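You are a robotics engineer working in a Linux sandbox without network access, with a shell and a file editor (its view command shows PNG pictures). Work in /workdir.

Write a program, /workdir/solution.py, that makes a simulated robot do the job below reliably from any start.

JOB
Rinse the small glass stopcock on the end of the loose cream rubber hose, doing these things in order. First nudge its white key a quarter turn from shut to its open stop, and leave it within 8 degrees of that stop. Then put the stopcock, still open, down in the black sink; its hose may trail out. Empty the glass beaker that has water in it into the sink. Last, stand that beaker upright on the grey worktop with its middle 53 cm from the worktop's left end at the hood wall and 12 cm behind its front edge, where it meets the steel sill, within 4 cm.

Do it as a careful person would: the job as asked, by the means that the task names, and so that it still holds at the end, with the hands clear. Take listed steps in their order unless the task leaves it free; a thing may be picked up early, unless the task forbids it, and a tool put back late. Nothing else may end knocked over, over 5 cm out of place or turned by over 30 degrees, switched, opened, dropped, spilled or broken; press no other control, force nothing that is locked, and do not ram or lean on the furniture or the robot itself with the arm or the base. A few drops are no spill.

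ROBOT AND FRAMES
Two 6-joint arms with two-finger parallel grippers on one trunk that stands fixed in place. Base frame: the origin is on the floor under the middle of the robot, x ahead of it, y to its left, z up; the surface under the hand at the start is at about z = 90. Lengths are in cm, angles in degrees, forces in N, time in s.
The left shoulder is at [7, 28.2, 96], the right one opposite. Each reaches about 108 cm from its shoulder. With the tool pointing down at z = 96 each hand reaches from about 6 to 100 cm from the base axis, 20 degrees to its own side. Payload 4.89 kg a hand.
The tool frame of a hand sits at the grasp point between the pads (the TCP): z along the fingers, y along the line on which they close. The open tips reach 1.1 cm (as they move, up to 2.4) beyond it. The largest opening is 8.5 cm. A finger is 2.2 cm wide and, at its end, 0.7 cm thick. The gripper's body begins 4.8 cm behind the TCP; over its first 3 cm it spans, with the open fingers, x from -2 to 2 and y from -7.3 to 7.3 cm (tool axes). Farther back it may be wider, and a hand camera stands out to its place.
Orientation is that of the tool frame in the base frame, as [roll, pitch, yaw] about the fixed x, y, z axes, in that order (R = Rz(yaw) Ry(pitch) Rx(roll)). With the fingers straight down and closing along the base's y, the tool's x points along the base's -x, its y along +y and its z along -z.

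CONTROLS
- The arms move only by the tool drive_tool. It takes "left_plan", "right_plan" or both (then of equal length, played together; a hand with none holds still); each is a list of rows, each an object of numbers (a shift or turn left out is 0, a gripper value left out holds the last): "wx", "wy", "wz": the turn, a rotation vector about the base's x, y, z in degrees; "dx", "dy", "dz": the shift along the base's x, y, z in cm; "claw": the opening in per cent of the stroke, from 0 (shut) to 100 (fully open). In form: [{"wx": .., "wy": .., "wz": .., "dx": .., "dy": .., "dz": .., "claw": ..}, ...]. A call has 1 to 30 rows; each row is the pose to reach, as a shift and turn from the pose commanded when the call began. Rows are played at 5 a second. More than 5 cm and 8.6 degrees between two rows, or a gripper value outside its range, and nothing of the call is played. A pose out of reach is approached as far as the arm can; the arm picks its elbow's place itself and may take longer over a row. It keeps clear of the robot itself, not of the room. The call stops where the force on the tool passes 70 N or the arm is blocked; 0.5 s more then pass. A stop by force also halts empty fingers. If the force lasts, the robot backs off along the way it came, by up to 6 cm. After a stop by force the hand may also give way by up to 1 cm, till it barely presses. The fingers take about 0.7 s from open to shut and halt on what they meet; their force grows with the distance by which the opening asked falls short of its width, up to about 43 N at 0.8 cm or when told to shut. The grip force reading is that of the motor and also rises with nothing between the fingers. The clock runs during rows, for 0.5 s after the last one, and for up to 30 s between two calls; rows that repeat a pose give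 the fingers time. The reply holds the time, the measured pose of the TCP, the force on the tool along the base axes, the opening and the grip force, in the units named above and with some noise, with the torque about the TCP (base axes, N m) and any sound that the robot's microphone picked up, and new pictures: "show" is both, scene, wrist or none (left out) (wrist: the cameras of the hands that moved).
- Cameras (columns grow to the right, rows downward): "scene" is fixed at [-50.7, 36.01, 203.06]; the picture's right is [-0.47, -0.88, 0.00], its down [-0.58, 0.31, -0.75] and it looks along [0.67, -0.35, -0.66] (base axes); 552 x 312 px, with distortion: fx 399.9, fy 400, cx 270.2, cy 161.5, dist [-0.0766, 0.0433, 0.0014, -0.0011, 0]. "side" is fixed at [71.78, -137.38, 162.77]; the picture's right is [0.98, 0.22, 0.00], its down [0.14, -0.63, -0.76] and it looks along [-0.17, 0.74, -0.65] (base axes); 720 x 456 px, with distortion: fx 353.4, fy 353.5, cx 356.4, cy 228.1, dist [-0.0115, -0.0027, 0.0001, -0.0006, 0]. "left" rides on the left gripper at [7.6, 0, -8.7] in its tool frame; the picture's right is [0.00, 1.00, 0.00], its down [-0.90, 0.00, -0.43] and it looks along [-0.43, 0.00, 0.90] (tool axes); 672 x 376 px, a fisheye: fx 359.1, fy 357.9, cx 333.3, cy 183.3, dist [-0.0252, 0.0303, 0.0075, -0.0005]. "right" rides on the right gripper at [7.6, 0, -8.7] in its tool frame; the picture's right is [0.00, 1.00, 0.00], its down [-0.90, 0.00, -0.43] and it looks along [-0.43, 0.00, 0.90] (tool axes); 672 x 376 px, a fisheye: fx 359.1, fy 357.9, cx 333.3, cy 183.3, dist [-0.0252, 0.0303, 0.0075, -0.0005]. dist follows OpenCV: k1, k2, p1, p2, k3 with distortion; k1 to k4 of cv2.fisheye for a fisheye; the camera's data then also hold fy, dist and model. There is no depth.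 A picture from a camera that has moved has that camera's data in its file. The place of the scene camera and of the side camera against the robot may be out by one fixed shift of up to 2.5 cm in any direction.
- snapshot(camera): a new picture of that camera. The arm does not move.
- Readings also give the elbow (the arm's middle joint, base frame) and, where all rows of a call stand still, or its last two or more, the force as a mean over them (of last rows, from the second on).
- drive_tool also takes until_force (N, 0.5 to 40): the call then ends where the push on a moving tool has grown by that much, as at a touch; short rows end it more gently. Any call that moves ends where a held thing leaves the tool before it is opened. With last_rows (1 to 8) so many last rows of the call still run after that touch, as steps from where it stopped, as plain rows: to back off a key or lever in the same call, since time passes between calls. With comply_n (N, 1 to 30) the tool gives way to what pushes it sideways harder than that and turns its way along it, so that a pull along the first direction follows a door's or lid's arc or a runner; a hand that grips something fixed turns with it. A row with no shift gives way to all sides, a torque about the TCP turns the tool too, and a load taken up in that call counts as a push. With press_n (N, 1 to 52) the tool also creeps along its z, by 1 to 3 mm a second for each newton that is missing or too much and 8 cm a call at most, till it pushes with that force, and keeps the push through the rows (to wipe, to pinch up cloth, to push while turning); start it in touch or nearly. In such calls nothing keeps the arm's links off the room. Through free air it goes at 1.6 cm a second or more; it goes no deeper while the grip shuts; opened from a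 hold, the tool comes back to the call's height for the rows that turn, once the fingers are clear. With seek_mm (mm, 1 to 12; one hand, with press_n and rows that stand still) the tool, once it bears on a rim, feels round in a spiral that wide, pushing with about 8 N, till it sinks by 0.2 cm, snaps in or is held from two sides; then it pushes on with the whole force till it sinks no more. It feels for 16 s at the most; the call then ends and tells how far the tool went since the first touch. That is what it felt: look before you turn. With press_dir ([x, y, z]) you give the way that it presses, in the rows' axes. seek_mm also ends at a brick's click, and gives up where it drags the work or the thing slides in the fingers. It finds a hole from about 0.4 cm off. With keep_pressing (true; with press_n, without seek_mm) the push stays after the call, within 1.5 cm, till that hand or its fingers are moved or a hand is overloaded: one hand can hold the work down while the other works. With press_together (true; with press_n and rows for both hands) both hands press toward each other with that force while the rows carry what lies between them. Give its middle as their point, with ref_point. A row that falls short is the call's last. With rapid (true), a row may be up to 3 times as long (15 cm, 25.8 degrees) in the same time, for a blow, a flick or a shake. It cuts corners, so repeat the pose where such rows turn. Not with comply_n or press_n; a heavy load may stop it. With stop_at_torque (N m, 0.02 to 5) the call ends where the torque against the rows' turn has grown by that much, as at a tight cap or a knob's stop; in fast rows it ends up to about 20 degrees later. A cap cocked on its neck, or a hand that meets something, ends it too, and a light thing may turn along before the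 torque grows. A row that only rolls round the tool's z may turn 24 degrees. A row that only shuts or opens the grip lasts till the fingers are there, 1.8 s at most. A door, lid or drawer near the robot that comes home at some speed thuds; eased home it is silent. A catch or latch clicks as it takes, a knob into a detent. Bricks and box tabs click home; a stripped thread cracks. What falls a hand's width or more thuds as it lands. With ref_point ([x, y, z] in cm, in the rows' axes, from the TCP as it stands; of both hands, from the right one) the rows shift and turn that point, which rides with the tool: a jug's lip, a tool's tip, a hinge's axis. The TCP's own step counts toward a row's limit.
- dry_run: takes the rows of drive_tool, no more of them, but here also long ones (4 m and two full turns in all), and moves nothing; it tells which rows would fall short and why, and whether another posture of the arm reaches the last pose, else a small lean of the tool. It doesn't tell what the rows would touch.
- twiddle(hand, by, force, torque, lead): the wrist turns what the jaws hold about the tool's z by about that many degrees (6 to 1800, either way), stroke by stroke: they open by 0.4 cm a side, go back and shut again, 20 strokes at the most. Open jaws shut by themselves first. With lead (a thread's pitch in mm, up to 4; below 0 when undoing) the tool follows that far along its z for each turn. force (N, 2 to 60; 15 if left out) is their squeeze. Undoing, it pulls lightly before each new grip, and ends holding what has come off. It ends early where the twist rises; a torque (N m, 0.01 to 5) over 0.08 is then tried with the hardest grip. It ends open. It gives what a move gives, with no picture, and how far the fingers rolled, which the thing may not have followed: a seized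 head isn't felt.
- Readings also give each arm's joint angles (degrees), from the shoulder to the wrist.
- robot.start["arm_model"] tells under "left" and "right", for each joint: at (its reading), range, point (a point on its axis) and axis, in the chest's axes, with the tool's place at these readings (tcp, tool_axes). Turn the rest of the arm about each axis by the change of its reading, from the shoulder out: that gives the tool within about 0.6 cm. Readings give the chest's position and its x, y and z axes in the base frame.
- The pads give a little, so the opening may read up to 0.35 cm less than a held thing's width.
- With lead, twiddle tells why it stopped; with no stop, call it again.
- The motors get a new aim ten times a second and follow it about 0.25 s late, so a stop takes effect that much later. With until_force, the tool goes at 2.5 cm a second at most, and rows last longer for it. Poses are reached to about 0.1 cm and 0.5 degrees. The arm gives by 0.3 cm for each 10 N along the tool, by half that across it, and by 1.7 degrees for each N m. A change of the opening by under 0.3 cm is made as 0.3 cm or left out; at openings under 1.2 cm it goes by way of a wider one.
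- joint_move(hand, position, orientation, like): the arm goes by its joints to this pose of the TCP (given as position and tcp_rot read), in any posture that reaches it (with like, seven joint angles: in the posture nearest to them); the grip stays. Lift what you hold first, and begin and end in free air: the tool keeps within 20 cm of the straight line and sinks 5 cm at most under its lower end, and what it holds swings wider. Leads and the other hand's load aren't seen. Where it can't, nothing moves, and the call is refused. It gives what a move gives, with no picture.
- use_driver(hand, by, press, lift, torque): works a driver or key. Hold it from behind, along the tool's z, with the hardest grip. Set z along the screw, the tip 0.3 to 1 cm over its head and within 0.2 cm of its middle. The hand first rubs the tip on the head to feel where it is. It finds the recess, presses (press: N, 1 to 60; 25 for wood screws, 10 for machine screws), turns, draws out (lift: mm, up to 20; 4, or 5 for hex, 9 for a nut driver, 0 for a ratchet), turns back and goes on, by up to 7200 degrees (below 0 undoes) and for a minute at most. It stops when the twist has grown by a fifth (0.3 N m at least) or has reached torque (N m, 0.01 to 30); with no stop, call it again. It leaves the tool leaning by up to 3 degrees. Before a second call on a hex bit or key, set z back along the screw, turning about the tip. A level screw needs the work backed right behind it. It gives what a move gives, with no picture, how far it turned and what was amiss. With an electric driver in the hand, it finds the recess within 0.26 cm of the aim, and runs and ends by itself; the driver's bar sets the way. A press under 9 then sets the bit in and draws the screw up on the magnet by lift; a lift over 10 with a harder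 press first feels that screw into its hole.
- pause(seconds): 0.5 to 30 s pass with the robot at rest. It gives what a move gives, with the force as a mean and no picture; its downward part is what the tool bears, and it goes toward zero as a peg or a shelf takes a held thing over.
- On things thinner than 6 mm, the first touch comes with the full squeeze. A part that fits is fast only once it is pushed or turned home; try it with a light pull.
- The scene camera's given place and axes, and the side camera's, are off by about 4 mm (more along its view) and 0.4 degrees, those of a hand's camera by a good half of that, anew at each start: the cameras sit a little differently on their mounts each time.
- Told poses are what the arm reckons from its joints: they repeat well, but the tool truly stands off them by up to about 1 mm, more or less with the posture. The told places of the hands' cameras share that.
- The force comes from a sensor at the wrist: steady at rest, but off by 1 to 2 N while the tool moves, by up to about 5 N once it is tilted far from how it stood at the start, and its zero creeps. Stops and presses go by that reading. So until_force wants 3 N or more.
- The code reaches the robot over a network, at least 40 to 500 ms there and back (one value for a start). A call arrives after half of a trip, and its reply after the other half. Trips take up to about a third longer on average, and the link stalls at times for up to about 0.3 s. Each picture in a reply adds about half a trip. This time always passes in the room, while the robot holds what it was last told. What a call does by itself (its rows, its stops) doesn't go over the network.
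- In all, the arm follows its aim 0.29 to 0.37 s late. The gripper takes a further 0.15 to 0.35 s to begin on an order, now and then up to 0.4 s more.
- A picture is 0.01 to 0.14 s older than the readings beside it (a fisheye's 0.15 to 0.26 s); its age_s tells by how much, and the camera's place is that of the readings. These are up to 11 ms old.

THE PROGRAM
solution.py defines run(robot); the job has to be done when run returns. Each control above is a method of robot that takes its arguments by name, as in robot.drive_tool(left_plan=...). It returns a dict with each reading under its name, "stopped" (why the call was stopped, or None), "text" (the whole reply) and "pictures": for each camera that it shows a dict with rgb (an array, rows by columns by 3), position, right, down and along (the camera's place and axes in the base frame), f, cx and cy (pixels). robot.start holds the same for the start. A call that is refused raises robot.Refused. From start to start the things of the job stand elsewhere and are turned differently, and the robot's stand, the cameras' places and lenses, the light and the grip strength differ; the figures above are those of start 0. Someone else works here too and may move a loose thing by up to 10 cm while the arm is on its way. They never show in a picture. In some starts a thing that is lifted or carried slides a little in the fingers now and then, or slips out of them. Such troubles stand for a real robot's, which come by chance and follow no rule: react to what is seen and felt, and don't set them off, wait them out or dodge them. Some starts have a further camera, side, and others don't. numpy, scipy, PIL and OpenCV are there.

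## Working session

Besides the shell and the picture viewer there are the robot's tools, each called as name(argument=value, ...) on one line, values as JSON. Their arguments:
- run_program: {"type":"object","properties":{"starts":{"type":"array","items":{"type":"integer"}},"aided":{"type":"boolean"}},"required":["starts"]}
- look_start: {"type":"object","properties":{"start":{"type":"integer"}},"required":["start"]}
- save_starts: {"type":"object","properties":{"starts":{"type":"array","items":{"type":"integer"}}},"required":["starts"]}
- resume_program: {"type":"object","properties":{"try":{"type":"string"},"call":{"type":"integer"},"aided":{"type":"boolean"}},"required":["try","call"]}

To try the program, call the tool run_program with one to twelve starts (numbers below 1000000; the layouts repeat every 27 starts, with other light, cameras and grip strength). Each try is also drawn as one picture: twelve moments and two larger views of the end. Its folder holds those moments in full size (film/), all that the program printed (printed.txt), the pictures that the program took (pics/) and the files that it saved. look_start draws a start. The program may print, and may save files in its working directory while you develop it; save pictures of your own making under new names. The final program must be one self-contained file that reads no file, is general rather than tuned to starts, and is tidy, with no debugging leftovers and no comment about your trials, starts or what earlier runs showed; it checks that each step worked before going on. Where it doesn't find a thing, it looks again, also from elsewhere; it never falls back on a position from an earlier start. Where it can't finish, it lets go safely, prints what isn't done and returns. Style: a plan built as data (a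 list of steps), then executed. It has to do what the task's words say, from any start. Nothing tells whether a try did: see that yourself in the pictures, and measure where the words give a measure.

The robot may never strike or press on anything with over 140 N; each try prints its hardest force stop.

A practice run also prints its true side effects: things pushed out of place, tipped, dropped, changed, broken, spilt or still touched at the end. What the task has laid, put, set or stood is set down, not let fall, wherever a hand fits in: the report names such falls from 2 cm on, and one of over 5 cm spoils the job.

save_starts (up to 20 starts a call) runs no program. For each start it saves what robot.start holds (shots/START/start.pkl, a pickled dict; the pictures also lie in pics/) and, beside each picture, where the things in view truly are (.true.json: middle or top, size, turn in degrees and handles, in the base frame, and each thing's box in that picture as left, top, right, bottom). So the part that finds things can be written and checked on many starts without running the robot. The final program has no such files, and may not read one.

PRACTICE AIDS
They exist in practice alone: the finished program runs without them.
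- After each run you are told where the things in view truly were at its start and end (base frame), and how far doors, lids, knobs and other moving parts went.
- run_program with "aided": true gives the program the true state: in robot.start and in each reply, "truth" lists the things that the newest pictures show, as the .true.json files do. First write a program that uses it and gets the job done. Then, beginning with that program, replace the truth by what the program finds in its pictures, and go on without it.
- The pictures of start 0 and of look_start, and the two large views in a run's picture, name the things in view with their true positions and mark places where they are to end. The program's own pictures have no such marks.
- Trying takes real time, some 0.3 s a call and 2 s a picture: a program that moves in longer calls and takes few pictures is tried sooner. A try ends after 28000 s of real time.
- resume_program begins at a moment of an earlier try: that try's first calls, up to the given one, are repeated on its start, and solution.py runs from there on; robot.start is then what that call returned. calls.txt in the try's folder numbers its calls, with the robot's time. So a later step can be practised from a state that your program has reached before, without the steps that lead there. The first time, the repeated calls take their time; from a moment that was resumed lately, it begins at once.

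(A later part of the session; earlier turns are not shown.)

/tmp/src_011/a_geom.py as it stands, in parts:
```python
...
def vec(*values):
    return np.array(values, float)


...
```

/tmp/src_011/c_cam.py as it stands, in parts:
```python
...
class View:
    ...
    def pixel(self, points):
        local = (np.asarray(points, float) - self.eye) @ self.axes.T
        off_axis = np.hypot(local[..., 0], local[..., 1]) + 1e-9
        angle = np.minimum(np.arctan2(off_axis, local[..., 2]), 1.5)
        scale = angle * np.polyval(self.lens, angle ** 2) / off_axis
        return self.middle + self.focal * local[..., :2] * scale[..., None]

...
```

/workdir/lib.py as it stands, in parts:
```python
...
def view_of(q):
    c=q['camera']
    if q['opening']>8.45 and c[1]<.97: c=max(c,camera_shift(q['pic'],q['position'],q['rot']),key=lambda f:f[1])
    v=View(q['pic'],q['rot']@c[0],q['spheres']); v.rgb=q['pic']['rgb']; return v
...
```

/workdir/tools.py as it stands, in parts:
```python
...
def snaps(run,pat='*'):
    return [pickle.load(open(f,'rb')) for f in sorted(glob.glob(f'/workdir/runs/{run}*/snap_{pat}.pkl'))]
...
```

run_program(starts=[138,139,140,142,143,147,148,149,151,152,154,156], aided=true)

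```text
start 138: the program ran to its end; ended at 212 s after 101 calls; force stops 0; side effects: none; picture: runs/012_start138/film.png
truly, at the start (base frame, cm): stopcock key middle [40.8, -16.8, 93.0], turned to 0.0 degrees (shut 0.0, open 90.0); glass stopcock middle [43.5, -18.8, 91.1], turned -37.0 degrees; cup sink top [73.0, 38.0, 75.7], turned -90.0 degrees; tall beaker middle [59.0, 16.9, 95.6], turned 84.0 degrees; cup sink middle [73.0, 38.0, 80.7], turned -90.0 degrees; hood worktop front top [52.5, -50.0, 90.0], turned -90.0 degrees; tube cap middle [75.7, 2.8, 100.3], turned -90.0 degrees; evaporating basin middle [76.0, -13.0, 91.8], turned -90.0 degrees; assay tube middle [75.7, 2.8, 95.5], turned -90.0 degrees; stirring rod middle [68.3, 5.0, 90.3], turned -94.0 degrees; small rack middle [77.0, 2.0, 92.6], turned -77.0 degrees; sponge middle [76.0, 20.5, 91.6]; spare hose middle [56.8, -40.8, 92.1]; medium beaker middle [73.0, -37.0, 94.8], turned -62.0 degrees; weighing boat middle [87.0, -18.5, 90.5], turned -105.0 degrees; measuring cylinder middle [93.0, -25.0, 102.5], turned -90.0 degrees
truly, at the end (base frame, cm): stopcock key middle [81.6, 37.5, 78.6], turned to 90.0 degrees (shut 0.0, open 90.0); glass stopcock middle [77.7, 37.7, 79.0], turned 177.0 degrees; cup sink top [73.0, 38.0, 75.7], turned -90.0 degrees; tall beaker middle [52.3, 0.2, 95.6], turned 84.0 degrees; cup sink middle [73.0, 38.0, 80.7], turned -90.0 degrees; hood worktop front top [52.5, -50.0, 90.0], turned -90.0 degrees; tube cap middle [74.7, 7.1, 100.3], turned -90.0 degrees; tube cap middle [75.7, 2.8, 100.3], turned -90.0 degrees; hood light switch middle [30.2, 58.0, 130.1], turned to 11.0 degrees (shut -11.0, open 11.0); hood fan switch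 middle [30.2, 58.0, 115.1], turned to 11.0 degrees (shut -11.0, open 11.0); stirring rod middle [68.3, 5.0, 90.3], turned -94.0 degrees; assay tube middle [75.7, 2.8, 95.5], turned -90.0 degrees; spare hose middle [57.0, 46.9, 90.5]; evaporating basin middle [76.0, -13.0, 91.8], turned -90.0 degrees; assay tube middle [74.7, 7.1, 95.5], turned -90.0 degrees; sponge middle [76.0, 20.5, 91.6]
truly, parts that move: stopcock key turns from 0 (shut) to 90 (open) degrees: 0 at the start, 0 to 90 on the way, 90 at the end; hood fan switch turns from -11 (shut) to 11 (open) degrees: 11 at the start, 11 to 11 on the way, 11 at the end; battery balance tare key slides from 0 (shut) to 2 (open) mm: -0 at the start, -0 to -0 on the way, -0 at the end; water tap lever turns from 0 (shut) to 80 (open) degrees: 0 at the start, 0 to 0 on the way, 0 at the end; hood light switch turns from -11 (shut) to 11 (open) degrees: 11 at the start, 11 to 11 on the way, 11 at the end
Done.

start 139: the program ran to its end; ended at 236 s after 100 calls; force stops 0; side effects: none; picture: runs/012_start139/film.png
truly, at the start (base frame, cm): stopcock key middle [39.9, -3.8, 93.0], turned to 0.0 degrees (shut 0.0, open 90.0); glass stopcock middle [43.0, -2.5, 91.1], turned 22.0 degrees; cup sink top [63.0, 38.0, 75.7], turned -90.0 degrees; tall beaker middle [43.6, 13.5, 95.6], turned 123.0 degrees; cup sink middle [63.0, 38.0, 80.7], turned -90.0 degrees; hood worktop front top [42.5, -50.0, 90.0], turned -90.0 degrees; sponge middle [66.0, 20.5, 91.6]; tube cap middle [64.7, 7.1, 100.3], turned -90.0 degrees; tube cap middle [65.7, 2.8, 100.3], turned -90.0 degrees; assay tube middle [64.7, 7.1, 95.5], turned -90.0 degrees; spare hose middle [58.1, -15.4, 91.7]; stirring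 rod middle [58.3, 5.0, 90.3], turned -94.0 degrees; assay tube middle [65.7, 2.8, 95.5], turned -90.0 degrees; water tap lever middle [82.0, 35.6, 96.4], turned to 0.0 degrees (shut 0.0, open 80.0); waste beaker middle [80.0, 19.0, 96.3], turned -50.0 degrees; evaporating basin middle [66.0, -13.0, 91.8], turned -90.0 degrees
truly, at the end (base frame, cm): glass stopcock middle [62.4, 42.0, 78.6], turned -113.0 degrees; tall beaker middle [42.4, -0.1, 95.6], turned 110.0 degrees; cup sink middle [63.0, 38.0, 80.7], turned -90.0 degrees; hood worktop front top [42.5, -50.0, 90.0], turned -90.0 degrees; spare hose middle [44.9, 39.8, 90.0]; tube cap middle [64.7, 7.1, 100.3], turned -90.0 degrees; tube cap middle [65.7, 2.8, 100.3], turned -90.0 degrees; hood light switch middle [20.2, 58.0, 130.1], turned to 11.0 degrees (shut -11.0, open 11.0); stirring rod middle [58.3, 5.0, 90.3], turned -94.0 degrees; hood fan switch middle [20.2, 58.0, 115.1], turned to 11.0 degrees (shut -11.0, open 11.0); assay tube middle [64.7, 7.1, 95.5], turned -90.0 degrees; assay tube middle [65.7, 2.8, 95.5], turned -90.0 degrees; sponge middle [66.0, 20.5, 91.6]; evaporating basin middle [66.0, -13.0, 91.8], turned -90.0 degrees; small rack middle [67.0, 2.0, 92.6], turned -77.0 degrees
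truly, parts that move: stopcock key turns from 0 (shut) to 90 (open) degrees: 0 at the start, 0 to 90 on the way, 90 at the end; water tap lever turns from 0 (shut) to 80 (open) degrees: 0 at the start, 0 to 0 on the way, 0 at the end; battery balance tare key slides from 0 (shut) to 2 (open) mm: -0 at the start, -0 to -0 on the way, -0 at the end; mixer cup slides from 0 (shut) to 4 (open) mm: -0 at the start, -0 to -0 on the way, -0 at the end; hood light switch turns from -11 (shut) to 11 (open) degrees: 11 at the start, 11 to 11 on the way, 11 at the end; hood fan switch turns from -11 (shut) to 11 (open) degrees: 11 at the start, 11 to 11 on the way, 11 at the end
Done.

start 140: the program ran to its end; ended at 265 s after 126 calls; force stops 0; side effects: none; picture: runs/012_start140/film.png
truly, at the start (base frame, cm): stopcock key middle [57.2, -3.1, 93.0], turned to 0.0 degrees (shut 0.0, open 90.0); glass stopcock middle [57.7, -6.5, 91.1], turned -82.0 degrees; cup sink top [68.0, 38.0, 75.7], turned -90.0 degrees; tall beaker middle [55.6, 13.9, 95.6], turned 108.0 degrees; cup sink middle [68.0, 38.0, 80.7], turned -90.0 degrees; hood worktop front top [47.5, -50.0, 90.0], turned -90.0 degrees; tube cap middle [70.7, 2.8, 100.3], turned -90.0 degrees; evaporating basin middle [71.0, -13.0, 91.8], turned -90.0 degrees; spare hose middle [57.0, -32.3, 91.6]; tube cap middle [69.7, 7.1, 100.3], turned -90.0 degrees; assay tube middle [70.7, 2.8, 95.5], turned -90.0 degrees; hood fan switch middle [25.2, 58.0, 115.1], turned to 11.0 degrees (shut -11.0, open 11.0); stirring rod middle [63.3, 5.0, 90.3], turned -94.0 degrees; assay tube middle [69.7, 7.1, 95.5], turned -90.0 degrees; medium beaker middle [68.0, -37.0, 94.8], turned -62.0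 degrees; small rack middle [72.0, 2.0, 92.6], turned -77.0 degrees
truly, at the end (base frame, cm): glass stopcock middle [69.4, 37.5, 78.7], turned 151.0 degrees; cup sink top [68.0, 38.0, 75.7], turned -90.0 degrees; tall beaker middle [46.9, 0.0, 95.6], turned 98.0 degrees; cup sink middle [68.0, 38.0, 80.7], turned -90.0 degrees; hood worktop front top [47.5, -50.0, 90.0], turned -90.0 degrees; tube cap middle [70.7, 2.8, 100.3], turned -90.0 degrees; tube cap middle [69.7, 7.1, 100.3], turned -90.0 degrees; hood light switch middle [25.2, 58.0, 130.1], turned to 11.0 degrees (shut -11.0, open 11.0); hood fan switch middle [25.2, 58.0, 115.1], turned to 11.0 degrees (shut -11.0, open 11.0); stirring rod middle [63.3, 5.0, 90.3], turned -94.0 degrees; spare hose middle [48.7, 45.8, 90.0]; assay tube middle [70.7, 2.8, 95.5], turned -90.0 degrees; evaporating basin middle [71.0, -13.0, 91.8], turned -90.0 degrees; assay tube middle [69.7, 7.1, 95.5], turned -90.0 degrees; sponge middle [71.0, 20.5, 91.6]; small rack middle [72.0, 2.0, 92.6], turned -77.0 degrees
truly, parts that move: stopcock key turns from 0 (shut) to 90 (open) degrees: 0 at the start, 0 to 90 on the way, 90 at the end; hood fan switch turns from -11 (shut) to 11 (open) degrees: 11 at the start, 11 to 11 on the way, 11 at the end; battery balance tare key slides from 0 (shut) to 2 (open) mm: -0 at the start, -0 to -0 on the way, -0 at the end; water tap lever turns from 0 (shut) to 80 (open) degrees: 0 at the start, 0 to 0 on the way, 0 at the end; hood light switch turns from -11 (shut) to 11 (open) degrees: 11 at the start, 11 to 11 on the way, 11 at the end
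Done.

start 142: the program ran to its end; ended at 212 s after 103 calls; force stops 0; side effects: none; picture: runs/012_start142/film.png
truly, at the start (base frame, cm): stopcock key middle [57.3, 7.7, 93.0], turned to 0.0 degrees (shut 0.0, open 90.0); glass stopcock middle [53.9, 7.4, 91.1], turned -175.0 degrees; cup sink top [68.0, 43.0, 75.7], turned -90.0 degrees; tall beaker middle [49.0, 18.3, 95.6], turned 61.0 degrees; cup sink middle [68.0, 43.0, 80.7], turned -90.0 degrees; hood worktop front top [47.5, -45.0, 90.0], turned -90.0 degrees; hood fan switch middle [25.2, 63.0, 115.1], turned to 11.0 degrees (shut -11.0, open 11.0); spare hose middle [28.2, 9.3, 89.2]; tube cap middle [70.7, 7.8, 100.3], turned -90.0 degrees; tube cap middle [69.7, 12.1, 100.3], turned -90.0 degrees; sponge middle [71.0, 25.5, 91.6]; stirring rod middle [63.3, 10.0, 90.3], turned -94.0 degrees; assay tube middle [70.7, 7.8, 95.5], turned -90.0 degrees; assay tube middle [69.7, 12.1, 95.5], turned -90.0 degrees
truly, at the end (base frame, cm): stopcock key middle [78.1, 44.3, 78.8], turned to 90.0 degrees (shut 0.0, open 90.0); glass stopcock middle [74.2, 44.8, 78.5], turned 172.0 degrees; cup sink top [68.0, 43.0, 75.7], turned -90.0 degrees; tall beaker middle [46.8, 5.0, 95.6], turned 62.0 degrees; cup sink middle [68.0, 43.0, 80.7], turned -90.0 degrees; hood worktop front top [47.5, -45.0, 90.0], turned -90.0 degrees; tube cap middle [69.7, 12.1, 100.3], turned -90.0 degrees; tube cap middle [70.7, 7.8, 100.3], turned -90.0 degrees; hood light switch middle [25.2, 63.0, 130.1], turned to 11.0 degrees (shut -11.0, open 11.0); hood fan switch middle [25.2, 63.0, 115.1], turned to 11.0 degrees (shut -11.0, open 11.0); stirring rod middle [63.3, 10.0, 90.3],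 turned -94.0 degrees; spare hose middle [52.4, 50.5, 90.0]; assay tube middle [70.7, 7.8, 95.5], turned -90.0 degrees; assay tube middle [69.7, 12.1, 95.5], turned -90.0 degrees; evaporating basin middle [71.0, -8.0, 91.8], turned -90.0 degrees; sponge middle [71.0, 25.5, 91.6]
truly, parts that move: stopcock key turns from 0 (shut) to 90 (open) degrees: 0 at the start, 0 to 90 on the way, 90 at the end; hood fan switch turns from -11 (shut) to 11 (open) degrees: 11 at the start, 11 to 11 on the way, 11 at the end; battery balance tare key slides from 0 (shut) to 2 (open) mm: -0 at the start, -0 to -0 on the way, -0 at the end; water tap lever turns from 0 (shut) to 80 (open) degrees: 0 at the start, 0 to 0 on the way, 0 at the end; hood light switch turns from -11 (shut) to 11 (open) degrees: 11 at the start, 11 to 11 on the way, 11 at the end
Done.

start 143: the program ran to its end; ended at 212 s after 99 calls; force stops 0; side effects: none; picture: runs/012_start143/film.png
truly, at the start (base frame, cm): stopcock key middle [54.5, -12.5, 93.0], turned to 0.0 degrees (shut 0.0, open 90.0); glass stopcock middle [57.6, -13.8, 91.1], turned -23.0 degrees; cup sink top [73.0, 33.0, 75.7], turned -90.0 degrees; tall beaker middle [59.0, 8.7, 95.6], turned -38.0 degrees; cup sink middle [73.0, 33.0, 80.7], turned -90.0 degrees; hood worktop front top [52.5, -55.0, 90.0], turned -90.0 degrees; tube cap middle [75.7, -2.2, 100.3], turned -90.0 degrees; tube cap middle [74.7, 2.1, 100.3], turned -90.0 degrees; evaporating basin middle [76.0, -18.0, 91.8], turned -90.0 degrees; hood light switch middle [30.2, 53.0, 130.1], turned to 11.0 degrees (shut -11.0, open 11.0); spare hose middle [67.9, -35.8, 92.0]; assay tube middle [75.7, -2.2, 95.5], turned -90.0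 degrees; stirring rod middle [68.3, 0.0, 90.3], turned -94.0 degrees; assay tube middle [74.7, 2.1, 95.5], turned -90.0 degrees; small rack middle [77.0, -3.0, 92.6], turned -77.0 degrees; medium beaker middle [73.0, -42.0, 94.8], turned -62.0 degrees
truly, at the end (base frame, cm): stopcock key middle [75.9, 39.1, 77.8], turned to 90.0 degrees (shut 0.0, open 90.0); glass stopcock middle [73.8, 36.8, 80.1], turned -140.0 degrees; cup sink top [73.0, 33.0, 75.7], turned -90.0 degrees; tall beaker middle [51.7, -5.2, 95.6], turned -36.0 degrees; cup sink middle [73.0, 33.0, 80.7], turned -90.0 degrees; hood worktop front top [52.5, -55.0, 90.0], turned -90.0 degrees; hood light switch middle [30.2, 53.0, 130.1], turned to 11.0 degrees (shut -11.0, open 11.0); tube cap middle [74.7, 2.1, 100.3], turned -90.0 degrees; tube cap middle [75.7, -2.2, 100.3], turned -90.0 degrees; hood fan switch middle [30.2, 53.0, 115.1], turned to 11.0 degrees (shut -11.0, open 11.0); spare hose middle [53.6, 41.3, 91.5]; stirring rod middle [68.3, 0.0, 90.3], turned -94.0 degrees; assay tube middle [75.7, -2.2, 95.5], turned -90.0 degrees; evaporating basin middle [76.0, -18.0, 91.8], turned -90.0 degrees; assay tube middle [74.7, 2.1, 95.5], turned -90.0 degrees; sponge middle [76.0, 15.5, 91.6]
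truly, parts that move: stopcock key turns from 0 (shut) to 90 (open) degrees: 0 at the start, 0 to 90 on the way, 90 at the end; hood light switch turns from -11 (shut) to 11 (open) degrees: 11 at the start, 11 to 11 on the way, 11 at the end; hood fan switch turns from -11 (shut) to 11 (open) degrees: 11 at the start, 11 to 11 on the way, 11 at the end; battery balance tare key slides from 0 (shut) to 2 (open) mm: -0 at the start, -0 to -0 on the way, -0 at the end; water tap lever turns from 0 (shut) to 80 (open) degrees: 0 at the start, 0 to 0 on the way, 0 at the end
Done.

start 147: the program ran to its end; ended at 210 s after 107 calls; force stops 0; side effects: none; picture: runs/012_start147/film.png
truly, at the start (base frame, cm): stopcock key middle [45.8, -1.1, 93.0], turned to 0.0 degrees (shut 0.0, open 90.0); glass stopcock middle [44.6, 2.0, 91.1], turned 112.0 degrees; cup sink top [68.0, 38.0, 75.7], turned -90.0 degrees; tall beaker middle [55.0, 13.1, 95.6], turned 23.0 degrees; cup sink middle [68.0, 38.0, 80.7], turned -90.0 degrees; hood worktop front top [47.5, -50.0, 90.0], turned -90.0 degrees; hood fan switch middle [25.2, 58.0, 115.1], turned to 11.0 degrees (shut -11.0, open 11.0); tube cap middle [70.7, 2.8, 100.3], turned -90.0 degrees; tube cap middle [69.7, 7.1, 100.3], turned -90.0 degrees; stirring rod middle [63.3, 5.0, 90.3], turned -94.0 degrees; spare hose middle [28.1, 14.4, 86.2]; assay tube middle [70.7, 2.8, 95.5], turned -90.0 degrees; assay tube middle [69.7, 7.1, 95.5], turned -90.0 degrees; sponge middle [71.0, 20.5, 91.6]; evaporating basin middle [71.0, -13.0, 91.8], turned -90.0 degrees; small rack middle [72.0, 2.0, 92.6], turned -77.0 degrees
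truly, at the end (base frame, cm): glass stopcock middle [72.0, 35.9, 76.7], turned 150.0 degrees; cup sink top [68.0, 38.0, 75.7], turned -90.0 degrees; tall beaker middle [46.6, -0.5, 95.6], turned 33.0 degrees; cup sink middle [68.0, 38.0, 80.7], turned -90.0 degrees; hood worktop front top [47.5, -50.0, 90.0], turned -90.0 degrees; tube cap middle [70.7, 2.8, 100.3], turned -90.0 degrees; tube cap middle [69.7, 7.1, 100.3], turned -90.0 degrees; hood light switch middle [25.2, 58.0, 130.1], turned to 11.0 degrees (shut -11.0, open 11.0); hood fan switch middle [25.2, 58.0, 115.1], turned to 11.0 degrees (shut -11.0, open 11.0); stirring rod middle [63.3, 5.0, 90.3], turned -94.0 degrees; spare hose middle [54.9, 38.1, 87.4]; assay tube middle [70.7, 2.8, 95.5], turned -90.0 degrees; evaporating basin middle [71.0, -13.0, 91.8], turned -90.0 degrees; assay tube middle [69.7, 7.1, 95.5], turned -90.0 degrees; sponge middle [71.0, 20.5, 91.6]; small rack middle [72.0, 2.0, 92.6], turned -77.0 degrees
truly, parts that move: stopcock key turns from 0 (shut) to 90 (open) degrees: 0 at the start, 0 to 90 on the way, 90 at the end; hood fan switch turns from -11 (shut) to 11 (open) degrees: 11 at the start, 11 to 11 on the way, 11 at the end; battery balance tare key slides from 0 (shut) to 2 (open) mm: -0 at the start, -0 to -0 on the way, -0 at the end; water tap lever turns from 0 (shut) to 80 (open) degrees: 0 at the start, 0 to 0 on the way, 0 at the end; hood light switch turns from -11 (shut) to 11 (open) degrees: 11 at the start, 11 to 11 on the way, 11 at the end
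Done.

start 148: the program ran to its end; ended at 222 s after 98 calls; force stops 0; side effects: none; picture: runs/012_start148/film.png
truly, at the start (base frame, cm): stopcock key middle [54.1, -3.9, 93.0], turned to 0.0 degrees (shut 0.0, open 90.0); glass stopcock middle [57.4, -4.5, 91.1], turned -11.0 degrees; cup sink top [73.0, 38.0, 75.7], turned -90.0 degrees; tall beaker middle [57.5, 16.5, 95.6], turned -144.0 degrees; cup sink middle [73.0, 38.0, 80.7], turned -90.0 degrees; hood worktop front top [52.5, -50.0, 90.0], turned -90.0 degrees; tube cap middle [75.7, 2.8, 100.3], turned -90.0 degrees; tube cap middle [74.7, 7.1, 100.3], turned -90.0 degrees; stirring rod middle [68.3, 5.0, 90.3], turned -94.0 degrees; assay tube middle [75.7, 2.8, 95.5], turned -90.0 degrees; assay tube middle [74.7, 7.1, 95.5], turned -90.0 degrees; spare hose middle [68.0, -24.9, 92.0]; evaporating basin middle [76.0, -13.0, 91.8], turned -90.0 degrees; small rack middle [77.0, 2.0, 92.6], turned -77.0 degrees; sponge middle [76.0, 20.5, 91.6]
truly, at the end (base frame, cm): glass stopcock middle [74.9, 42.6, 79.7], turned -121.0 degrees; cup sink top [73.0, 38.0, 75.7], turned -90.0 degrees; tall beaker middle [52.2, 0.1, 95.6], turned -145.0 degrees; cup sink middle [73.0, 38.0, 80.7], turned -90.0 degrees; hood worktop front top [52.5, -50.0, 90.0], turned -90.0 degrees; tube cap middle [75.7, 2.8, 100.3], turned -90.0 degrees; hood light switch middle [30.2, 58.0, 130.1], turned to 11.0 degrees (shut -11.0, open 11.0); tube cap middle [74.7, 7.1, 100.3], turned -90.0 degrees; hood fan switch middle [30.2, 58.0, 115.1], turned to 11.0 degrees (shut -11.0, open 11.0); stirring rod middle [68.3, 5.0, 90.3], turned -94.0 degrees; spare hose middle [55.1, 45.2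, 90.6]; assay tube middle [75.7, 2.8, 95.5], turned -90.0 degrees; evaporating basin middle [76.0, -13.0, 91.8], turned -90.0 degrees; assay tube middle [74.7, 7.1, 95.5], turned -90.0 degrees; sponge middle [76.0, 20.5, 91.6]; small rack middle [77.0, 2.0, 92.6], turned -77.0 degrees
truly, parts that move: stopcock key turns from 0 (shut) to 90 (open) degrees: 0 at the start, 0 to 90 on the way, 90 at the end; hood fan switch turns from -11 (shut) to 11 (open) degrees: 11 at the start, 11 to 11 on the way, 11 at the end; battery balance tare key slides from 0 (shut) to 2 (open) mm: -0 at the start, -0 to -0 on the way, -0 at the end; water tap lever turns from 0 (shut) to 80 (open) degrees: 0 at the start, 0 to 0 on the way, 0 at the end; hood light switch turns from -11 (shut) to 11 (open) degrees: 11 at the start, 11 to 11 on the way, 11 at the end
Done.

start 149: the program ran to its end; ended at 209 s after 99 calls; force stops 0; side effects: none; picture: runs/012_start149/film.png
truly, at the start (base frame, cm): stopcock key middle [54.0, -25.4, 93.0], turned to 0.0 degrees (shut 0.0, open 90.0); glass stopcock middle [51.7, -23.0, 91.1], turned 133.0 degrees; cup sink top [68.0, 38.0, 75.7], turned -90.0 degrees; tall beaker middle [48.1, 14.7, 95.6], turned -174.0 degrees; cup sink middle [68.0, 38.0, 80.7], turned -90.0 degrees; hood worktop front top [47.5, -50.0, 90.0], turned -90.0 degrees; hood fan switch middle [25.2, 58.0, 115.1], turned to 11.0 degrees (shut -11.0, open 11.0); spare hose middle [30.9, -16.6, 87.6]; hood light switch middle [25.2, 58.0, 130.1], turned to 11.0 degrees (shut -11.0, open 11.0); tube cap middle [70.7, 2.8, 100.3], turned -90.0 degrees; tube cap middle [69.7, 7.1, 100.3], turned -90.0 degrees; evaporating basin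 middle [71.0, -13.0, 91.8], turned -90.0 degrees; assay tube middle [70.7, 2.8, 95.5], turned -90.0 degrees; stirring rod middle [63.3, 5.0, 90.3], turned -94.0 degrees; assay tube middle [69.7, 7.1, 95.5], turned -90.0 degrees; sponge middle [71.0, 20.5, 91.6]
truly, at the end (base frame, cm): stopcock key middle [77.9, 36.6, 76.8], turned to 90.0 degrees (shut 0.0, open 90.0); glass stopcock middle [74.0, 36.4, 76.7], turned 152.0 degrees; cup sink top [68.0, 38.0, 75.7], turned -90.0 degrees; tall beaker middle [47.4, 0.1, 95.6], turned -175.0 degrees; cup sink middle [68.0, 38.0, 80.7], turned -90.0 degrees; hood worktop front top [47.5, -50.0, 90.0], turned -90.0 degrees; tube cap middle [69.7, 7.1, 100.3], turned -90.0 degrees; tube cap middle [70.7, 2.8, 100.3], turned -90.0 degrees; hood light switch middle [25.2, 58.0, 130.1], turned to 11.0 degrees (shut -11.0, open 11.0); stirring rod middle [63.3, 5.0, 90.3], turned -94.0 degrees; hood fan switch middle [25.2, 58.0, 115.1], turned to 11.0 degrees (shut -11.0, open 11.0); assay tube middle [70.7, 2.8, 95.5], turned -90.0 degrees; spare hose middle [56.2, 38.6, 87.1]; evaporating basin middle [71.0, -13.0, 91.8], turned -90.0 degrees; assay tube middle [69.7, 7.1, 95.5], turned -90.0 degrees; sponge middle [71.0, 20.5, 91.6]
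truly, parts that move: stopcock key turns from 0 (shut) to 90 (open) degrees: 0 at the start, 0 to 90 on the way, 90 at the end; hood fan switch turns from -11 (shut) to 11 (open) degrees: 11 at the start, 11 to 11 on the way, 11 at the end; hood light switch turns from -11 (shut) to 11 (open) degrees: 11 at the start, 11 to 11 on the way, 11 at the end; battery balance tare key slides from 0 (shut) to 2 (open) mm: -0 at the start, -0 to -0 on the way, -0 at the end; water tap lever turns from 0 (shut) to 80 (open) degrees: 0 at the start, 0 to 0 on the way, 0 at the end
Done.

start 151: the program ran to its end; ended at 256 s after 111 calls; force stops 0; side effects: none; picture: runs/012_start151/film.png
truly, at the start (base frame, cm): stopcock key middle [46.8, 10.6, 93.0], turned to 0.0 degrees (shut 0.0, open 90.0); glass stopcock middle [50.2, 10.8, 91.1], turned 4.0 degrees; cup sink top [68.0, 43.0, 75.7], turned -90.0 degrees; tall beaker middle [49.9, 19.7, 95.6], turned -45.0 degrees; cup sink middle [68.0, 43.0, 80.7], turned -90.0 degrees; hood worktop front top [47.5, -45.0, 90.0], turned -90.0 degrees; tube cap middle [70.7, 7.8, 100.3], turned -90.0 degrees; spare hose middle [61.9, -5.7, 91.6]; tube cap middle [69.7, 12.1, 100.3], turned -90.0 degrees; stirring rod middle [63.3, 10.0, 90.3], turned -94.0 degrees; assay tube middle [70.7, 7.8, 95.5], turned -90.0 degrees; assay tube middle [69.7, 12.1, 95.5], turned -90.0 degrees; sponge middle [71.0, 25.5, 91.6]
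truly, at the end (base frame, cm): stopcock key middle [68.0, 44.5, 78.8], turned to 90.0 degrees (shut 0.0, open 90.0); glass stopcock middle [65.5, 41.5, 78.8], turned -112.0 degrees; cup sink top [68.0, 43.0, 75.7], turned -90.0 degrees; tall beaker middle [47.0, 4.3, 95.6], turned -53.0 degrees; cup sink middle [68.0, 43.0, 80.7], turned -90.0 degrees; hood worktop front top [47.5, -45.0, 90.0], turned -90.0 degrees; spare hose middle [49.9, 42.9, 90.8]; tube cap middle [69.7, 12.1, 100.3], turned -90.0 degrees; tube cap middle [70.7, 7.8, 100.3], turned -90.0 degrees; hood light switch middle [25.2, 63.0, 130.1], turned to 11.0 degrees (shut -11.0, open 11.0); hood fan switch middle [25.2, 63.0, 115.1], turned to 11.0 degrees (shut -11.0, open 11.0); stirring rod middle [63.3, 10.0, 90.3], turned -94.0 degrees; assay tube middle [70.7, 7.8, 95.5], turned -90.0 degrees; evaporating basin middle [71.0, -8.0, 91.8], turned -90.0 degrees; assay tube middle [69.7, 12.1, 95.5], turned -90.0 degrees; sponge middle [71.0, 25.5, 91.6]
truly, parts that move: stopcock key turns from 0 (shut) to 90 (open) degrees: 0 at the start, 0 to 90 on the way, 90 at the end; hood fan switch turns from -11 (shut) to 11 (open) degrees: 11 at the start, 11 to 11 on the way, 11 at the end; battery balance tare key slides from 0 (shut) to 2 (open) mm: -0 at the start, -0 to -0 on the way, -0 at the end; water tap lever turns from 0 (shut) to 80 (open) degrees: 0 at the start, 0 to 0 on the way, 0 at the end; hood light switch turns from -11 (shut) to 11 (open) degrees: 11 at the start, 11 to 11 on the way, 11 at the end
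Done.

start 152: the program ran to its end; ended at 233 s after 104 calls; force stops 0; side effects: none; picture: runs/012_start152/film.png
truly, at the start (base frame, cm): stopcock key middle [41.7, 2.4, 93.0], turned to 0.0 degrees (shut 0.0, open 90.0); glass stopcock middle [38.3, 2.7, 91.1], turned 175.0 degrees; cup sink top [63.0, 38.0, 75.7], turned -90.0 degrees; tall beaker middle [50.3, 16.6, 95.6], turned 21.0 degrees; cup sink middle [63.0, 38.0, 80.7], turned -90.0 degrees; hood worktop front top [42.5, -50.0, 90.0], turned -90.0 degrees; hood fan switch middle [20.2, 58.0, 115.1], turned to 11.0 degrees (shut -11.0, open 11.0); tube cap middle [65.7, 2.8, 100.3], turned -90.0 degrees; tube cap middle [64.7, 7.1, 100.3], turned -90.0 degrees; stirring rod middle [58.3, 5.0, 90.3], turned -94.0 degrees; assay tube middle [65.7, 2.8, 95.5], turned -90.0 degrees; assay tube middle [64.7, 7.1, 95.5], turned -90.0 degrees; sponge middle [66.0, 20.5, 91.6]; spare hose middle [13.1, 8.6, 88.9]; small rack middle [67.0, 2.0, 92.6], turned -77.0 degrees; evaporating basin middle [66.0, -13.0, 91.8], turned -90.0 degrees
truly, at the end (base frame, cm): glass stopcock middle [65.3, 37.3, 78.8], turned 157.0 degrees; cup sink top [63.0, 38.0, 75.7], turned -90.0 degrees; tall beaker middle [42.3, -0.3, 95.6], turned 15.0 degrees; cup sink middle [63.0, 38.0, 80.7], turned -90.0 degrees; hood worktop front top [42.5, -50.0, 90.0], turned -90.0 degrees; tube cap middle [64.7, 7.1, 100.3], turned -90.0 degrees; hood light switch middle [20.2, 58.0, 130.1], turned to 11.0 degrees (shut -11.0, open 11.0); tube cap middle [65.7, 2.8, 100.3], turned -90.0 degrees; hood fan switch middle [20.2, 58.0, 115.1], turned to 11.0 degrees (shut -11.0, open 11.0); stirring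 rod middle [58.3, 5.0, 90.3], turned -94.0 degrees; spare hose middle [45.8, 47.7, 91.0]; assay tube middle [65.7, 2.8, 95.5], turned -90.0 degrees; assay tube middle [64.7, 7.1, 95.5], turned -90.0 degrees; sponge middle [66.0, 20.5, 91.6]; evaporating basin middle [66.0, -13.0, 91.8], turned -90.0 degrees; small rack middle [67.0, 2.0, 92.6], turned -77.0 degrees
truly, parts that move: stopcock key turns from 0 (shut) to 90 (open) degrees: 0 at the start, 0 to 90 on the way, 90 at the end; hood fan switch turns from -11 (shut) to 11 (open) degrees: 11 at the start, 11 to 11 on the way, 11 at the end; battery balance tare key slides from 0 (shut) to 2 (open) mm: -0 at the start, -0 to -0 on the way, -0 at the end; water tap lever turns from 0 (shut) to 80 (open) degrees: 0 at the start, 0 to 0 on the way, 0 at the end; hood light switch turns from -11 (shut) to 11 (open) degrees: 11 at the start, 11 to 11 on the way, 11 at the end
Done.

start 154: the program ran to its end; ended at 367 s after 183 calls; force stops 0; side effects: none; picture: runs/012_start154/film.png
truly, at the start (base frame, cm): stopcock key middle [59.5, -8.6, 93.0], turned to 0.0 degrees (shut 0.0, open 90.0); glass stopcock middle [59.1, -5.2, 91.1], turned 96.0 degrees; cup sink top [73.0, 33.0, 75.7], turned -90.0 degrees; tall beaker middle [53.3, 7.6, 95.6], turned -23.0 degrees; cup sink middle [73.0, 33.0, 80.7], turned -90.0 degrees; hood worktop front top [52.5, -55.0, 90.0], turned -90.0 degrees; spare hose middle [46.6, -0.2, 94.1]; tube cap middle [75.7, -2.2, 100.3], turned -90.0 degrees; tube cap middle [74.7, 2.1, 100.3], turned -90.0 degrees; assay tube middle [75.7, -2.2, 95.5], turned -90.0 degrees; stirring rod middle [68.3, 0.0, 90.3], turned -94.0 degrees; evaporating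 basin middle [76.0, -18.0, 91.8], turned -90.0 degrees; assay tube middle [74.7, 2.1, 95.5], turned -90.0 degrees; small rack middle [77.0, -3.0, 92.6], turned -77.0 degrees; medium beaker middle [73.0, -42.0, 94.8], turned -62.0 degrees; weighing boat middle [87.0, -23.5, 90.5], turned -105.0 degrees
truly, at the end (base frame, cm): stopcock key middle [45.9, -13.9, 93.9], turned to 0.0 degrees (shut 0.0, open 90.0); glass stopcock middle [47.6, -11.2, 91.7], turned 73.0 degrees; cup sink top [73.0, 33.0, 75.7], turned -90.0 degrees; tall beaker middle [53.3, 7.6, 95.6], turned -23.0 degrees; cup sink middle [73.0, 33.0, 80.7], turned -90.0 degrees; hood worktop front top [52.5, -55.0, 90.0], turned -90.0 degrees; spare hose middle [37.3, -2.4, 89.1]; stirring rod middle [68.3, 0.0, 90.3], turned -94.0 degrees; tube cap middle [75.7, -2.2, 100.3], turned -90.0 degrees; tube cap middle [74.7, 2.1, 100.3], turned -90.0 degrees; assay tube middle [75.7, -2.2, 95.5], turned -90.0 degrees; assay tube middle [74.7, 2.1, 95.5], turned -90.0 degrees; teaspoon middle [68.5, -54.5, 90.7], turned -84.0 degrees; medium beaker middle [73.0, -42.0, 94.8], turned -62.0 degrees; small rack middle [77.0, -3.0, 92.6], turned -77.0 degrees; evaporating basin middle [76.0, -18.0, 91.8], turned -90.0 degrees
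truly, parts that move: stopcock key turns from 0 (shut) to 90 (open) degrees: 0 at the start, 0 to 0 on the way, 0 at the end; hood fan switch turns from -11 (shut) to 11 (open) degrees: 11 at the start, 11 to 11 on the way, 11 at the end; battery balance tare key slides from 0 (shut) to 2 (open) mm: -0 at the start, -0 to -0 on the way, -0 at the end
Could not yet nudge the key to its open stop: the fingers do not hold the collar.
Could not yet nudge the key to its open stop: the stopcock has moved.
Could not yet put the stopcock down in the sink: the stopcock has moved.
Could not yet put the stopcock down in the sink: its key is not at the stop.
Could not yet put the stopcock down in the sink: its key is not at the stop.
Could not yet put the stopcock down in the sink: its key is not at the stop.
Not done: nudge the key to its open stop; put the stopcock down in the sink; empty the beaker into the sink; stand the beaker at its place.

start 156: the program ran to its end; ended at 243 s after 103 calls; force stops 0; side effects: none; picture: runs/012_start156/film.png
truly, at the start (base frame, cm): stopcock key middle [49.0, -13.6, 93.0], turned to 0.0 degrees (shut 0.0, open 90.0); glass stopcock middle [45.9, -12.1, 91.1], turned 155.0 degrees; cup sink top [73.0, 38.0, 75.7], turned -90.0 degrees; tall beaker middle [56.4, 16.4, 95.6], turned 142.0 degrees; cup sink middle [73.0, 38.0, 80.7], turned -90.0 degrees; hood worktop front top [52.5, -50.0, 90.0], turned -90.0 degrees; tube cap middle [75.7, 2.8, 100.3], turned -90.0 degrees; evaporating basin middle [76.0, -13.0, 91.8], turned -90.0 degrees; tube cap middle [74.7, 7.1, 100.3], turned -90.0 degrees; assay tube middle [75.7, 2.8, 95.5], turned -90.0 degrees; stirring rod middle [68.3, 5.0, 90.3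], turned -94.0 degrees; assay tube middle [74.7, 7.1, 95.5], turned -90.0 degrees; small rack middle [77.0, 2.0, 92.6], turned -77.0 degrees; sponge middle [76.0, 20.5, 91.6]; medium beaker middle [73.0, -37.0, 94.8], turned -62.0 degrees; weighing boat middle [87.0, -18.5, 90.5], turned -105.0 degrees
truly, at the end (base frame, cm): stopcock key middle [79.5, 35.2, 78.7], turned to 90.0 degrees (shut 0.0, open 90.0); glass stopcock middle [75.9, 36.6, 78.7], turned 159.0 degrees; cup sink top [73.0, 38.0, 75.7], turned -90.0 degrees; tall beaker middle [51.6, -1.0, 95.6], turned 155.0 degrees; cup sink middle [73.0, 38.0, 80.7], turned -90.0 degrees; hood worktop front top [52.5, -50.0, 90.0], turned -90.0 degrees; tube cap middle [74.7, 7.1, 100.3], turned -90.0 degrees; tube cap middle [75.7, 2.8, 100.3], turned -90.0 degrees; hood light switch middle [30.2, 58.0, 130.1], turned to 11.0 degrees (shut -11.0, open 11.0); hood fan switch middle [30.2, 58.0, 115.1], turned to 11.0 degrees (shut -11.0, open 11.0); stirring rod middle [68.3, 5.0, 90.3], turned -94.0 degrees; spare hose middle [56.2, 47.0, 90.8]; assay tube middle [75.7, 2.8, 95.5], turned -90.0 degrees; evaporating basin middle [76.0, -13.0, 91.8], turned -90.0 degrees; assay tube middle [74.7, 7.1, 95.5], turned -90.0 degrees; sponge middle [76.0, 20.5, 91.6]
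truly, parts that move: stopcock key turns from 0 (shut) to 90 (open) degrees: 0 at the start, 0 to 90 on the way, 90 at the end; hood fan switch turns from -11 (shut) to 11 (open) degrees: 11 at the start, 11 to 11 on the way, 11 at the end; battery balance tare key slides from 0 (shut) to 2 (open) mm: -0 at the start, -0 to -0 on the way, -0 at the end; water tap lever turns from 0 (shut) to 80 (open) degrees: 0 at the start, 0 to 0 on the way, 0 at the end; hood light switch turns from -11 (shut) to 11 (open) degrees: 11 at the start, 11 to 11 on the way, 11 at the end
Done.
```

```bash
cd /workdir; cut -c1-150 runs/012_start154/log.txt | grep -v "plan_key\|camera_shift\|trace_hose\|travel" | sed -n 5,75p; python - <<'E'
from lib import *
Q=snaps('012_start154'); print([(i+1,q['tag'].split('.')[-1]+q['name'][0]) for i,q in enumerate(Q)][:20])
E
```

```text
    find_stopcock ('collar', [58.56, -2.44], 'key', [59.3, -8.9], 'yaw', -83.5, 'turned', -1.5)
c9 snap 3 left seek_beaker TRUE key [59.5, -8.6, 92.2] 0.0 yaw -84.0 tilt 0 bk [53.3, 7.6, 95.6]
    find_beaker ([53.1, 7.38], 0.84)
    plan_shift ((-20, 0, True), [-7.07, -7.07, 0.0])
c13 snap 4 left make_room.close_look TRUE key [59.5, -8.6, 92.2] 0.0 yaw -84.0 tilt 0 bk [53.3, 7.6, 95.6]
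    find_stopcock ('collar', [58.71, -2.38], 'key', [59.47, -8.84], 'yaw', -83.3, 'turned', -0.7)
    find_beaker ([53.34, 6.94], 0.82)
c16 snap 5 left make_room.grasp_collar TRUE key [59.5, -8.6, 92.2] 0.0 yaw -84.0 tilt 0 bk [53.3, 7.6, 95.6]
c17 t34.1 make_room.grasp_collar l [58.76, -2.99, 92.77] F [-0.2, 0.9, 0.2] o 3.38 
c18 t35.8 make_room.grasp_collar l [58.76, -2.99, 92.77] F [-0.4, 0.6, 0.3] o 2.16 
c19 t37.2 let_go.let_go_of_stopcock l [58.76, -2.99, 92.77] F [-0.1, 0.8, -0.1] o 3.46 
c20 t39.9 let_go.let_go_of_stopcock l [58.75, -3.03, 106.06] F [-0.3, 1.1, -0.7] o 3.46 
    plan_shift ((-20, -10, False), [-7.07, -7.07, 0.0])
c24 snap 6 left make_room.close_look TRUE key [59.3, -8.6, 92.2] 0.0 yaw -84.0 tilt 0 bk [53.3, 7.6, 95.6]
    find_stopcock ('collar', [58.73, -2.14], 'key', [59.41, -8.69], 'yaw', -84.0, 'turned', -2.0)
    find_beaker ([61.34, 0.54], 0.44)
c27 snap 7 left make_room.grasp_collar TRUE key [59.3, -8.6, 92.2] 0.0 yaw -84.0 tilt 0 bk [53.3, 7.6, 95.6]
c28 t61.6 make_room.grasp_collar l [59.09, -2.77, 93.0] F [-0.1, 0.3, 0.3] o 3.35 
c29 t63.3 make_room.grasp_collar l [59.09, -2.78, 93.0] F [-0.1, 1.8, -0.2] o 1.69 
c30 t66.7 open_key.make_room l [52.02, -9.83, 93.34] F [-0.6, 1.5, -0.8] o 1.69 
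c31 t68.6 open_key.make_room l [52.05, -9.85, 93.01] F [-0.4, 0.4, 0.7] o 1.69 
c32 t70.0 make_room.let_go_of_stopcock l [52.05, -9.85, 93.02] F [-0.9, 1.0, 0.3] o 3.35 
c33 t72.7 make_room.let_go_of_stopcock l [52.04, -9.86, 106.01] F [-0.2, 0.7, -0.8] o 3.35 
c37 snap 8 left open_key.close_look TRUE key [50.4, -15.5, 93.2] 0.0 yaw -92.0 tilt 32 bk [53.3, 7.6, 95.6]
    find_stopcock ('collar', [51.08, -9.47], 'key', [49.77, -15.47], 'yaw', -102.3, 'turned', 20.3)
    find_beaker ([53.06, 6.58], 0.83)
c40 snap 9 left open_key.close_look TRUE key [50.4, -15.5, 93.2] 0.0 yaw -92.0 tilt 32 bk [53.3, 7.6, 95.6]
    find_stopcock ('collar', [51.01, -9.42], 'key', [49.86, -15.41], 'yaw', -100.9, 'turned', 16.9)
    find_beaker ([53.14, 6.62], 0.82)
c43 snap 10 left open_key.grasp_collar TRUE key [50.4, -15.5, 93.2] 0.0 yaw -92.0 tilt 32 bk [53.3, 7.6, 95.6]
c44 t93.9 open_key.grasp_collar l [50.31, -8.86, 93.22] F [0.2, 0.1, 0.5] o 3.46 
c45 t95.5 open_key.grasp_collar l [50.31, -8.86, 93.24] F [0.2, -0.3, 2.0] o 1.73 
c48 snap 11 right open_key.view_key TRUE key [48.9, -15.1, 93.1] 0.0 yaw -104.0 tilt 30 bk [53.3, 7.6, 95.6]
c49 t104.0 open_key.nudge r [51.5, -18.57, 97.07] F [0.1, 1.0, 0.8] o 0.0 
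c50 t106.2 open_key.nudge r [51.55, -18.56, 95.05] F [-0.6, -0.2, 1.2] o 0.0 
c51 t109.9 open_key.nudge r [51.6, -16.2, 95.1] F [-0.7, -0.4, 0.8] o 0.0 
c52 t112.8 open_key.nudge r [51.21, -16.12, 95.12] F [3.0, -1.1, 0.4] o 0.0 
c53 t114.0 open_key.nudge r [51.73, -16.2, 95.06] F [-0.2, 0.3, 0.1] o 0.0 
c54 t115.1 open_key.nudge r [51.77, -16.22, 98.08] F [-0.8, 0.2, 0.4] o 0.0 
c57 snap 12 right open_key.view_key TRUE key [48.9, -15.1, 93.1] 0.0 yaw -104.0 tilt 30 bk [53.3, 7.6, 95.6]
c58 t119.4 open_key.nudge r [51.08, -18.63, 97.04] F [-0.4, 0.5, 1.2] o 0.0 
c59 t121.7 open_key.nudge r [51.15, -18.65, 95.08] F [-0.3, 0.7, 1.0] o 0.0 
c60 t125.4 open_key.nudge r [51.3, -16.42, 95.12] F [1.3, -0.5, 0.9] o 0.0 
c61 t128.0 open_key.nudge r [51.08, -16.37, 95.15] F [1.1, 0.3, 1.4] o 0.0 stopped in row 9 (right hand): the force on the tool changed by as much as 
c62 t129.0 open_key.nudge r [51.81, -16.62, 95.02] F [-0.1, 0.2, 0.8] o 0.0 
c63 t130.1 open_key.nudge r [51.87, -16.6, 98.08] F [-0.2, 0.0, -0.2] o 0.0 
c66 snap 13 right open_key.view_key TRUE key [48.7, -15.1, 93.1] 0.0 yaw -105.0 tilt 30 bk [53.3, 7.6, 95.6]
c68 t139.5 open_key.let_go_of_stopcock l [50.2, -8.91, 93.24] F [0.1, -0.5, 0.3] o 3.35 
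c69 t142.2 open_key.let_go_of_stopcock l [50.21, -8.9, 106.06] F [0.7, 0.0, -0.3] o 3.35 
    plan_laying ((-20, -10, False), [70.28, 34.24, 78.67], [-169.0, -20.0, 42.0])
c73 snap 14 left lay_stopcock.close_look TRUE key [49.1, -15.1, 93.2] 0.0 yaw -99.0 tilt 33 bk [53.3, 7.6, 95.6]
    find_stopcock ('collar', [50.78, -9.01], 'key', [48.74, -15.31], 'yaw', -107.9, 'turned', 3.9)
    find_beaker ([47.02, -5.74], 0.46)
    plan_laying ((-20, -10, False), [70.28, 34.24, 78.67], [-169.0, -20.0, 42.0])
c76 snap 15 left lay_stopcock.close_look TRUE key [49.1, -15.1, 93.2] 0.0 yaw -99.0 tilt 33 bk [53.3, 7.6, 95.6]
    find_stopcock ('collar', [50.77, -9.07], 'key', [48.73, -15.32], 'yaw', -108.1, 'turned', 0.1)
    find_beaker ([46.98, -5.74], 0.5)
c80 snap 16 left open_key.close_look TRUE key [49.1, -15.1, 93.2] 0.0 yaw -99.0 tilt 33 bk [53.3, 7.6, 95.6]
    find_stopcock ('collar', [50.52, -9.21], 'key', [48.59, -15.03], 'yaw', -108.3, 'turned', 17.3)
    find_beaker ([52.98, 6.98], 0.86)
c83 snap 17 left open_key.grasp_collar TRUE key [49.1, -15.1, 93.2] 0.0 yaw -99.0 tilt 33 bk [53.3, 7.6, 95.6]
c84 t173.7 open_key.grasp_collar l [49.73, -8.64, 93.2] F [0.5, -0.6, 0.5] o 3.38 
c85 t175.3 open_key.grasp_collar l [49.73, -8.64, 93.28] F [0.3, -0.9, 2.4] o 1.69 
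c88 snap 18 right open_key.view_key TRUE key [47.4, -14.6, 93.1] 0.0 yaw -112.0 tilt 32 bk [53.3, 7.6, 95.6]
c90 t187.7 open_key.let_go_of_stopcock l [49.73, -8.63, 93.27] F [0.3, -0.7, 1.1] o 3.35 
c91 t190.4 open_key.let_go_of_stopcock l [49.72, -8.63, 106.03] F [-0.6, -0.1, -0.5] o 3.35 
    plan_laying ((-20, -10, False), [70.28, 34.24, 78.67], [-169.0, -20.0, 42.0])
c95 snap 19 left lay_stopcock.close_look TRUE key [48.4, -14.8, 93.2] 0.0 yaw -101.0 tilt 32 bk [53.3, 7.6, 95.6]
    find_stopcock ('collar', [50.3, -8.8], 'key', [48.09, -15.01], 'yaw', -109.6, 'turned', -0.4)
    find_beaker ([46.62, -5.42], 0.42)
c99 snap 20 left open_key.close_look TRUE key [48.4, -14.8, 93.2] 0.0 yaw -101.0 tilt 32 bk [53.3, 7.6, 95.6]
[(1, 'seek_hoodl'), (2, 'seek_stopcockr'), (3, 'seek_beakerl'), (4, 'close_lookl'), (5, 'grasp_collarl'), (6, 'close_lookl'), (7, 'grasp_collarl'), (8, 'close_lookl'), (9, 'close_lookl'), (10, 'grasp_collarl'), (11, 'view_keyr'), (12, 'view_keyr'), (13, 'view_keyr'), (14, 'close_lookl'), (15, 'close_lookl'), (16, 'close_lookl'), (17, 'grasp_collarl'), (18, 'view_keyr'), (19, 'close_lookl'), (20, 'close_lookl')]
```

```bash
cd /workdir && python - <<'E'
from lib import *
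Q=snaps('012_start154')
def crop(q,r=70):
    v=view_of(q); p=v.pixel(vec(*q['known']['glass stopcock']['centre'])).astype(int); im=np.pad(q['pic']['rgb'],((r,r),(r,r),(0,0)))
    x,y=np.clip(p,0,(671,375)); return cv2.resize(im[y:y+2*r,x:x+2*r],(376,376),interpolation=cv2.INTER_CUBIC)
print(Q[7]['known']['glass stopcock'],Q[7]['known']['stopcock key'],Q[7]['known'].get('spare hose'))
top=np.hstack([Q[7]['pic']['rgb'],Q[13]['pic']['rgb'],np.zeros((376,160,3),np.uint8)])
bot=np.hstack([crop(Q[i],r) for i,r in ((4,130),(7,70),(10,130),(12,130))])
cv2.imwrite('v/a.png',np.vstack([top,bot])[:,:,::-1])
E
```

```text
{'name': 'glass stopcock', 'centre': [51.1, -12.3, 91.7], 'size': [9.3, 2.2, 2.2], 'yaw': 88.0, 'tilt': 32, 'foot_top_z': [89.5, 94.0]} {'name': 'stopcock key', 'centre': [50.0, -15.3, 93.9], 'moves': 'turns', 'axis': [-0.51, 0.16, 0.85], 'pivot': [50.4, -15.5, 93.2], 'now': 0.0, 'shut_open': [0.0, 90.0]} {'name': 'spare hose', 'centre': [37.9, -3.7, 89.2], 'corners': [[50.4, -1.7, 93.9], [25.1, 0.2, 77.7], [27.2, -6.8, 83.8], [51.2, -8.4, 91.1]], 'top_z': 96.3}
```

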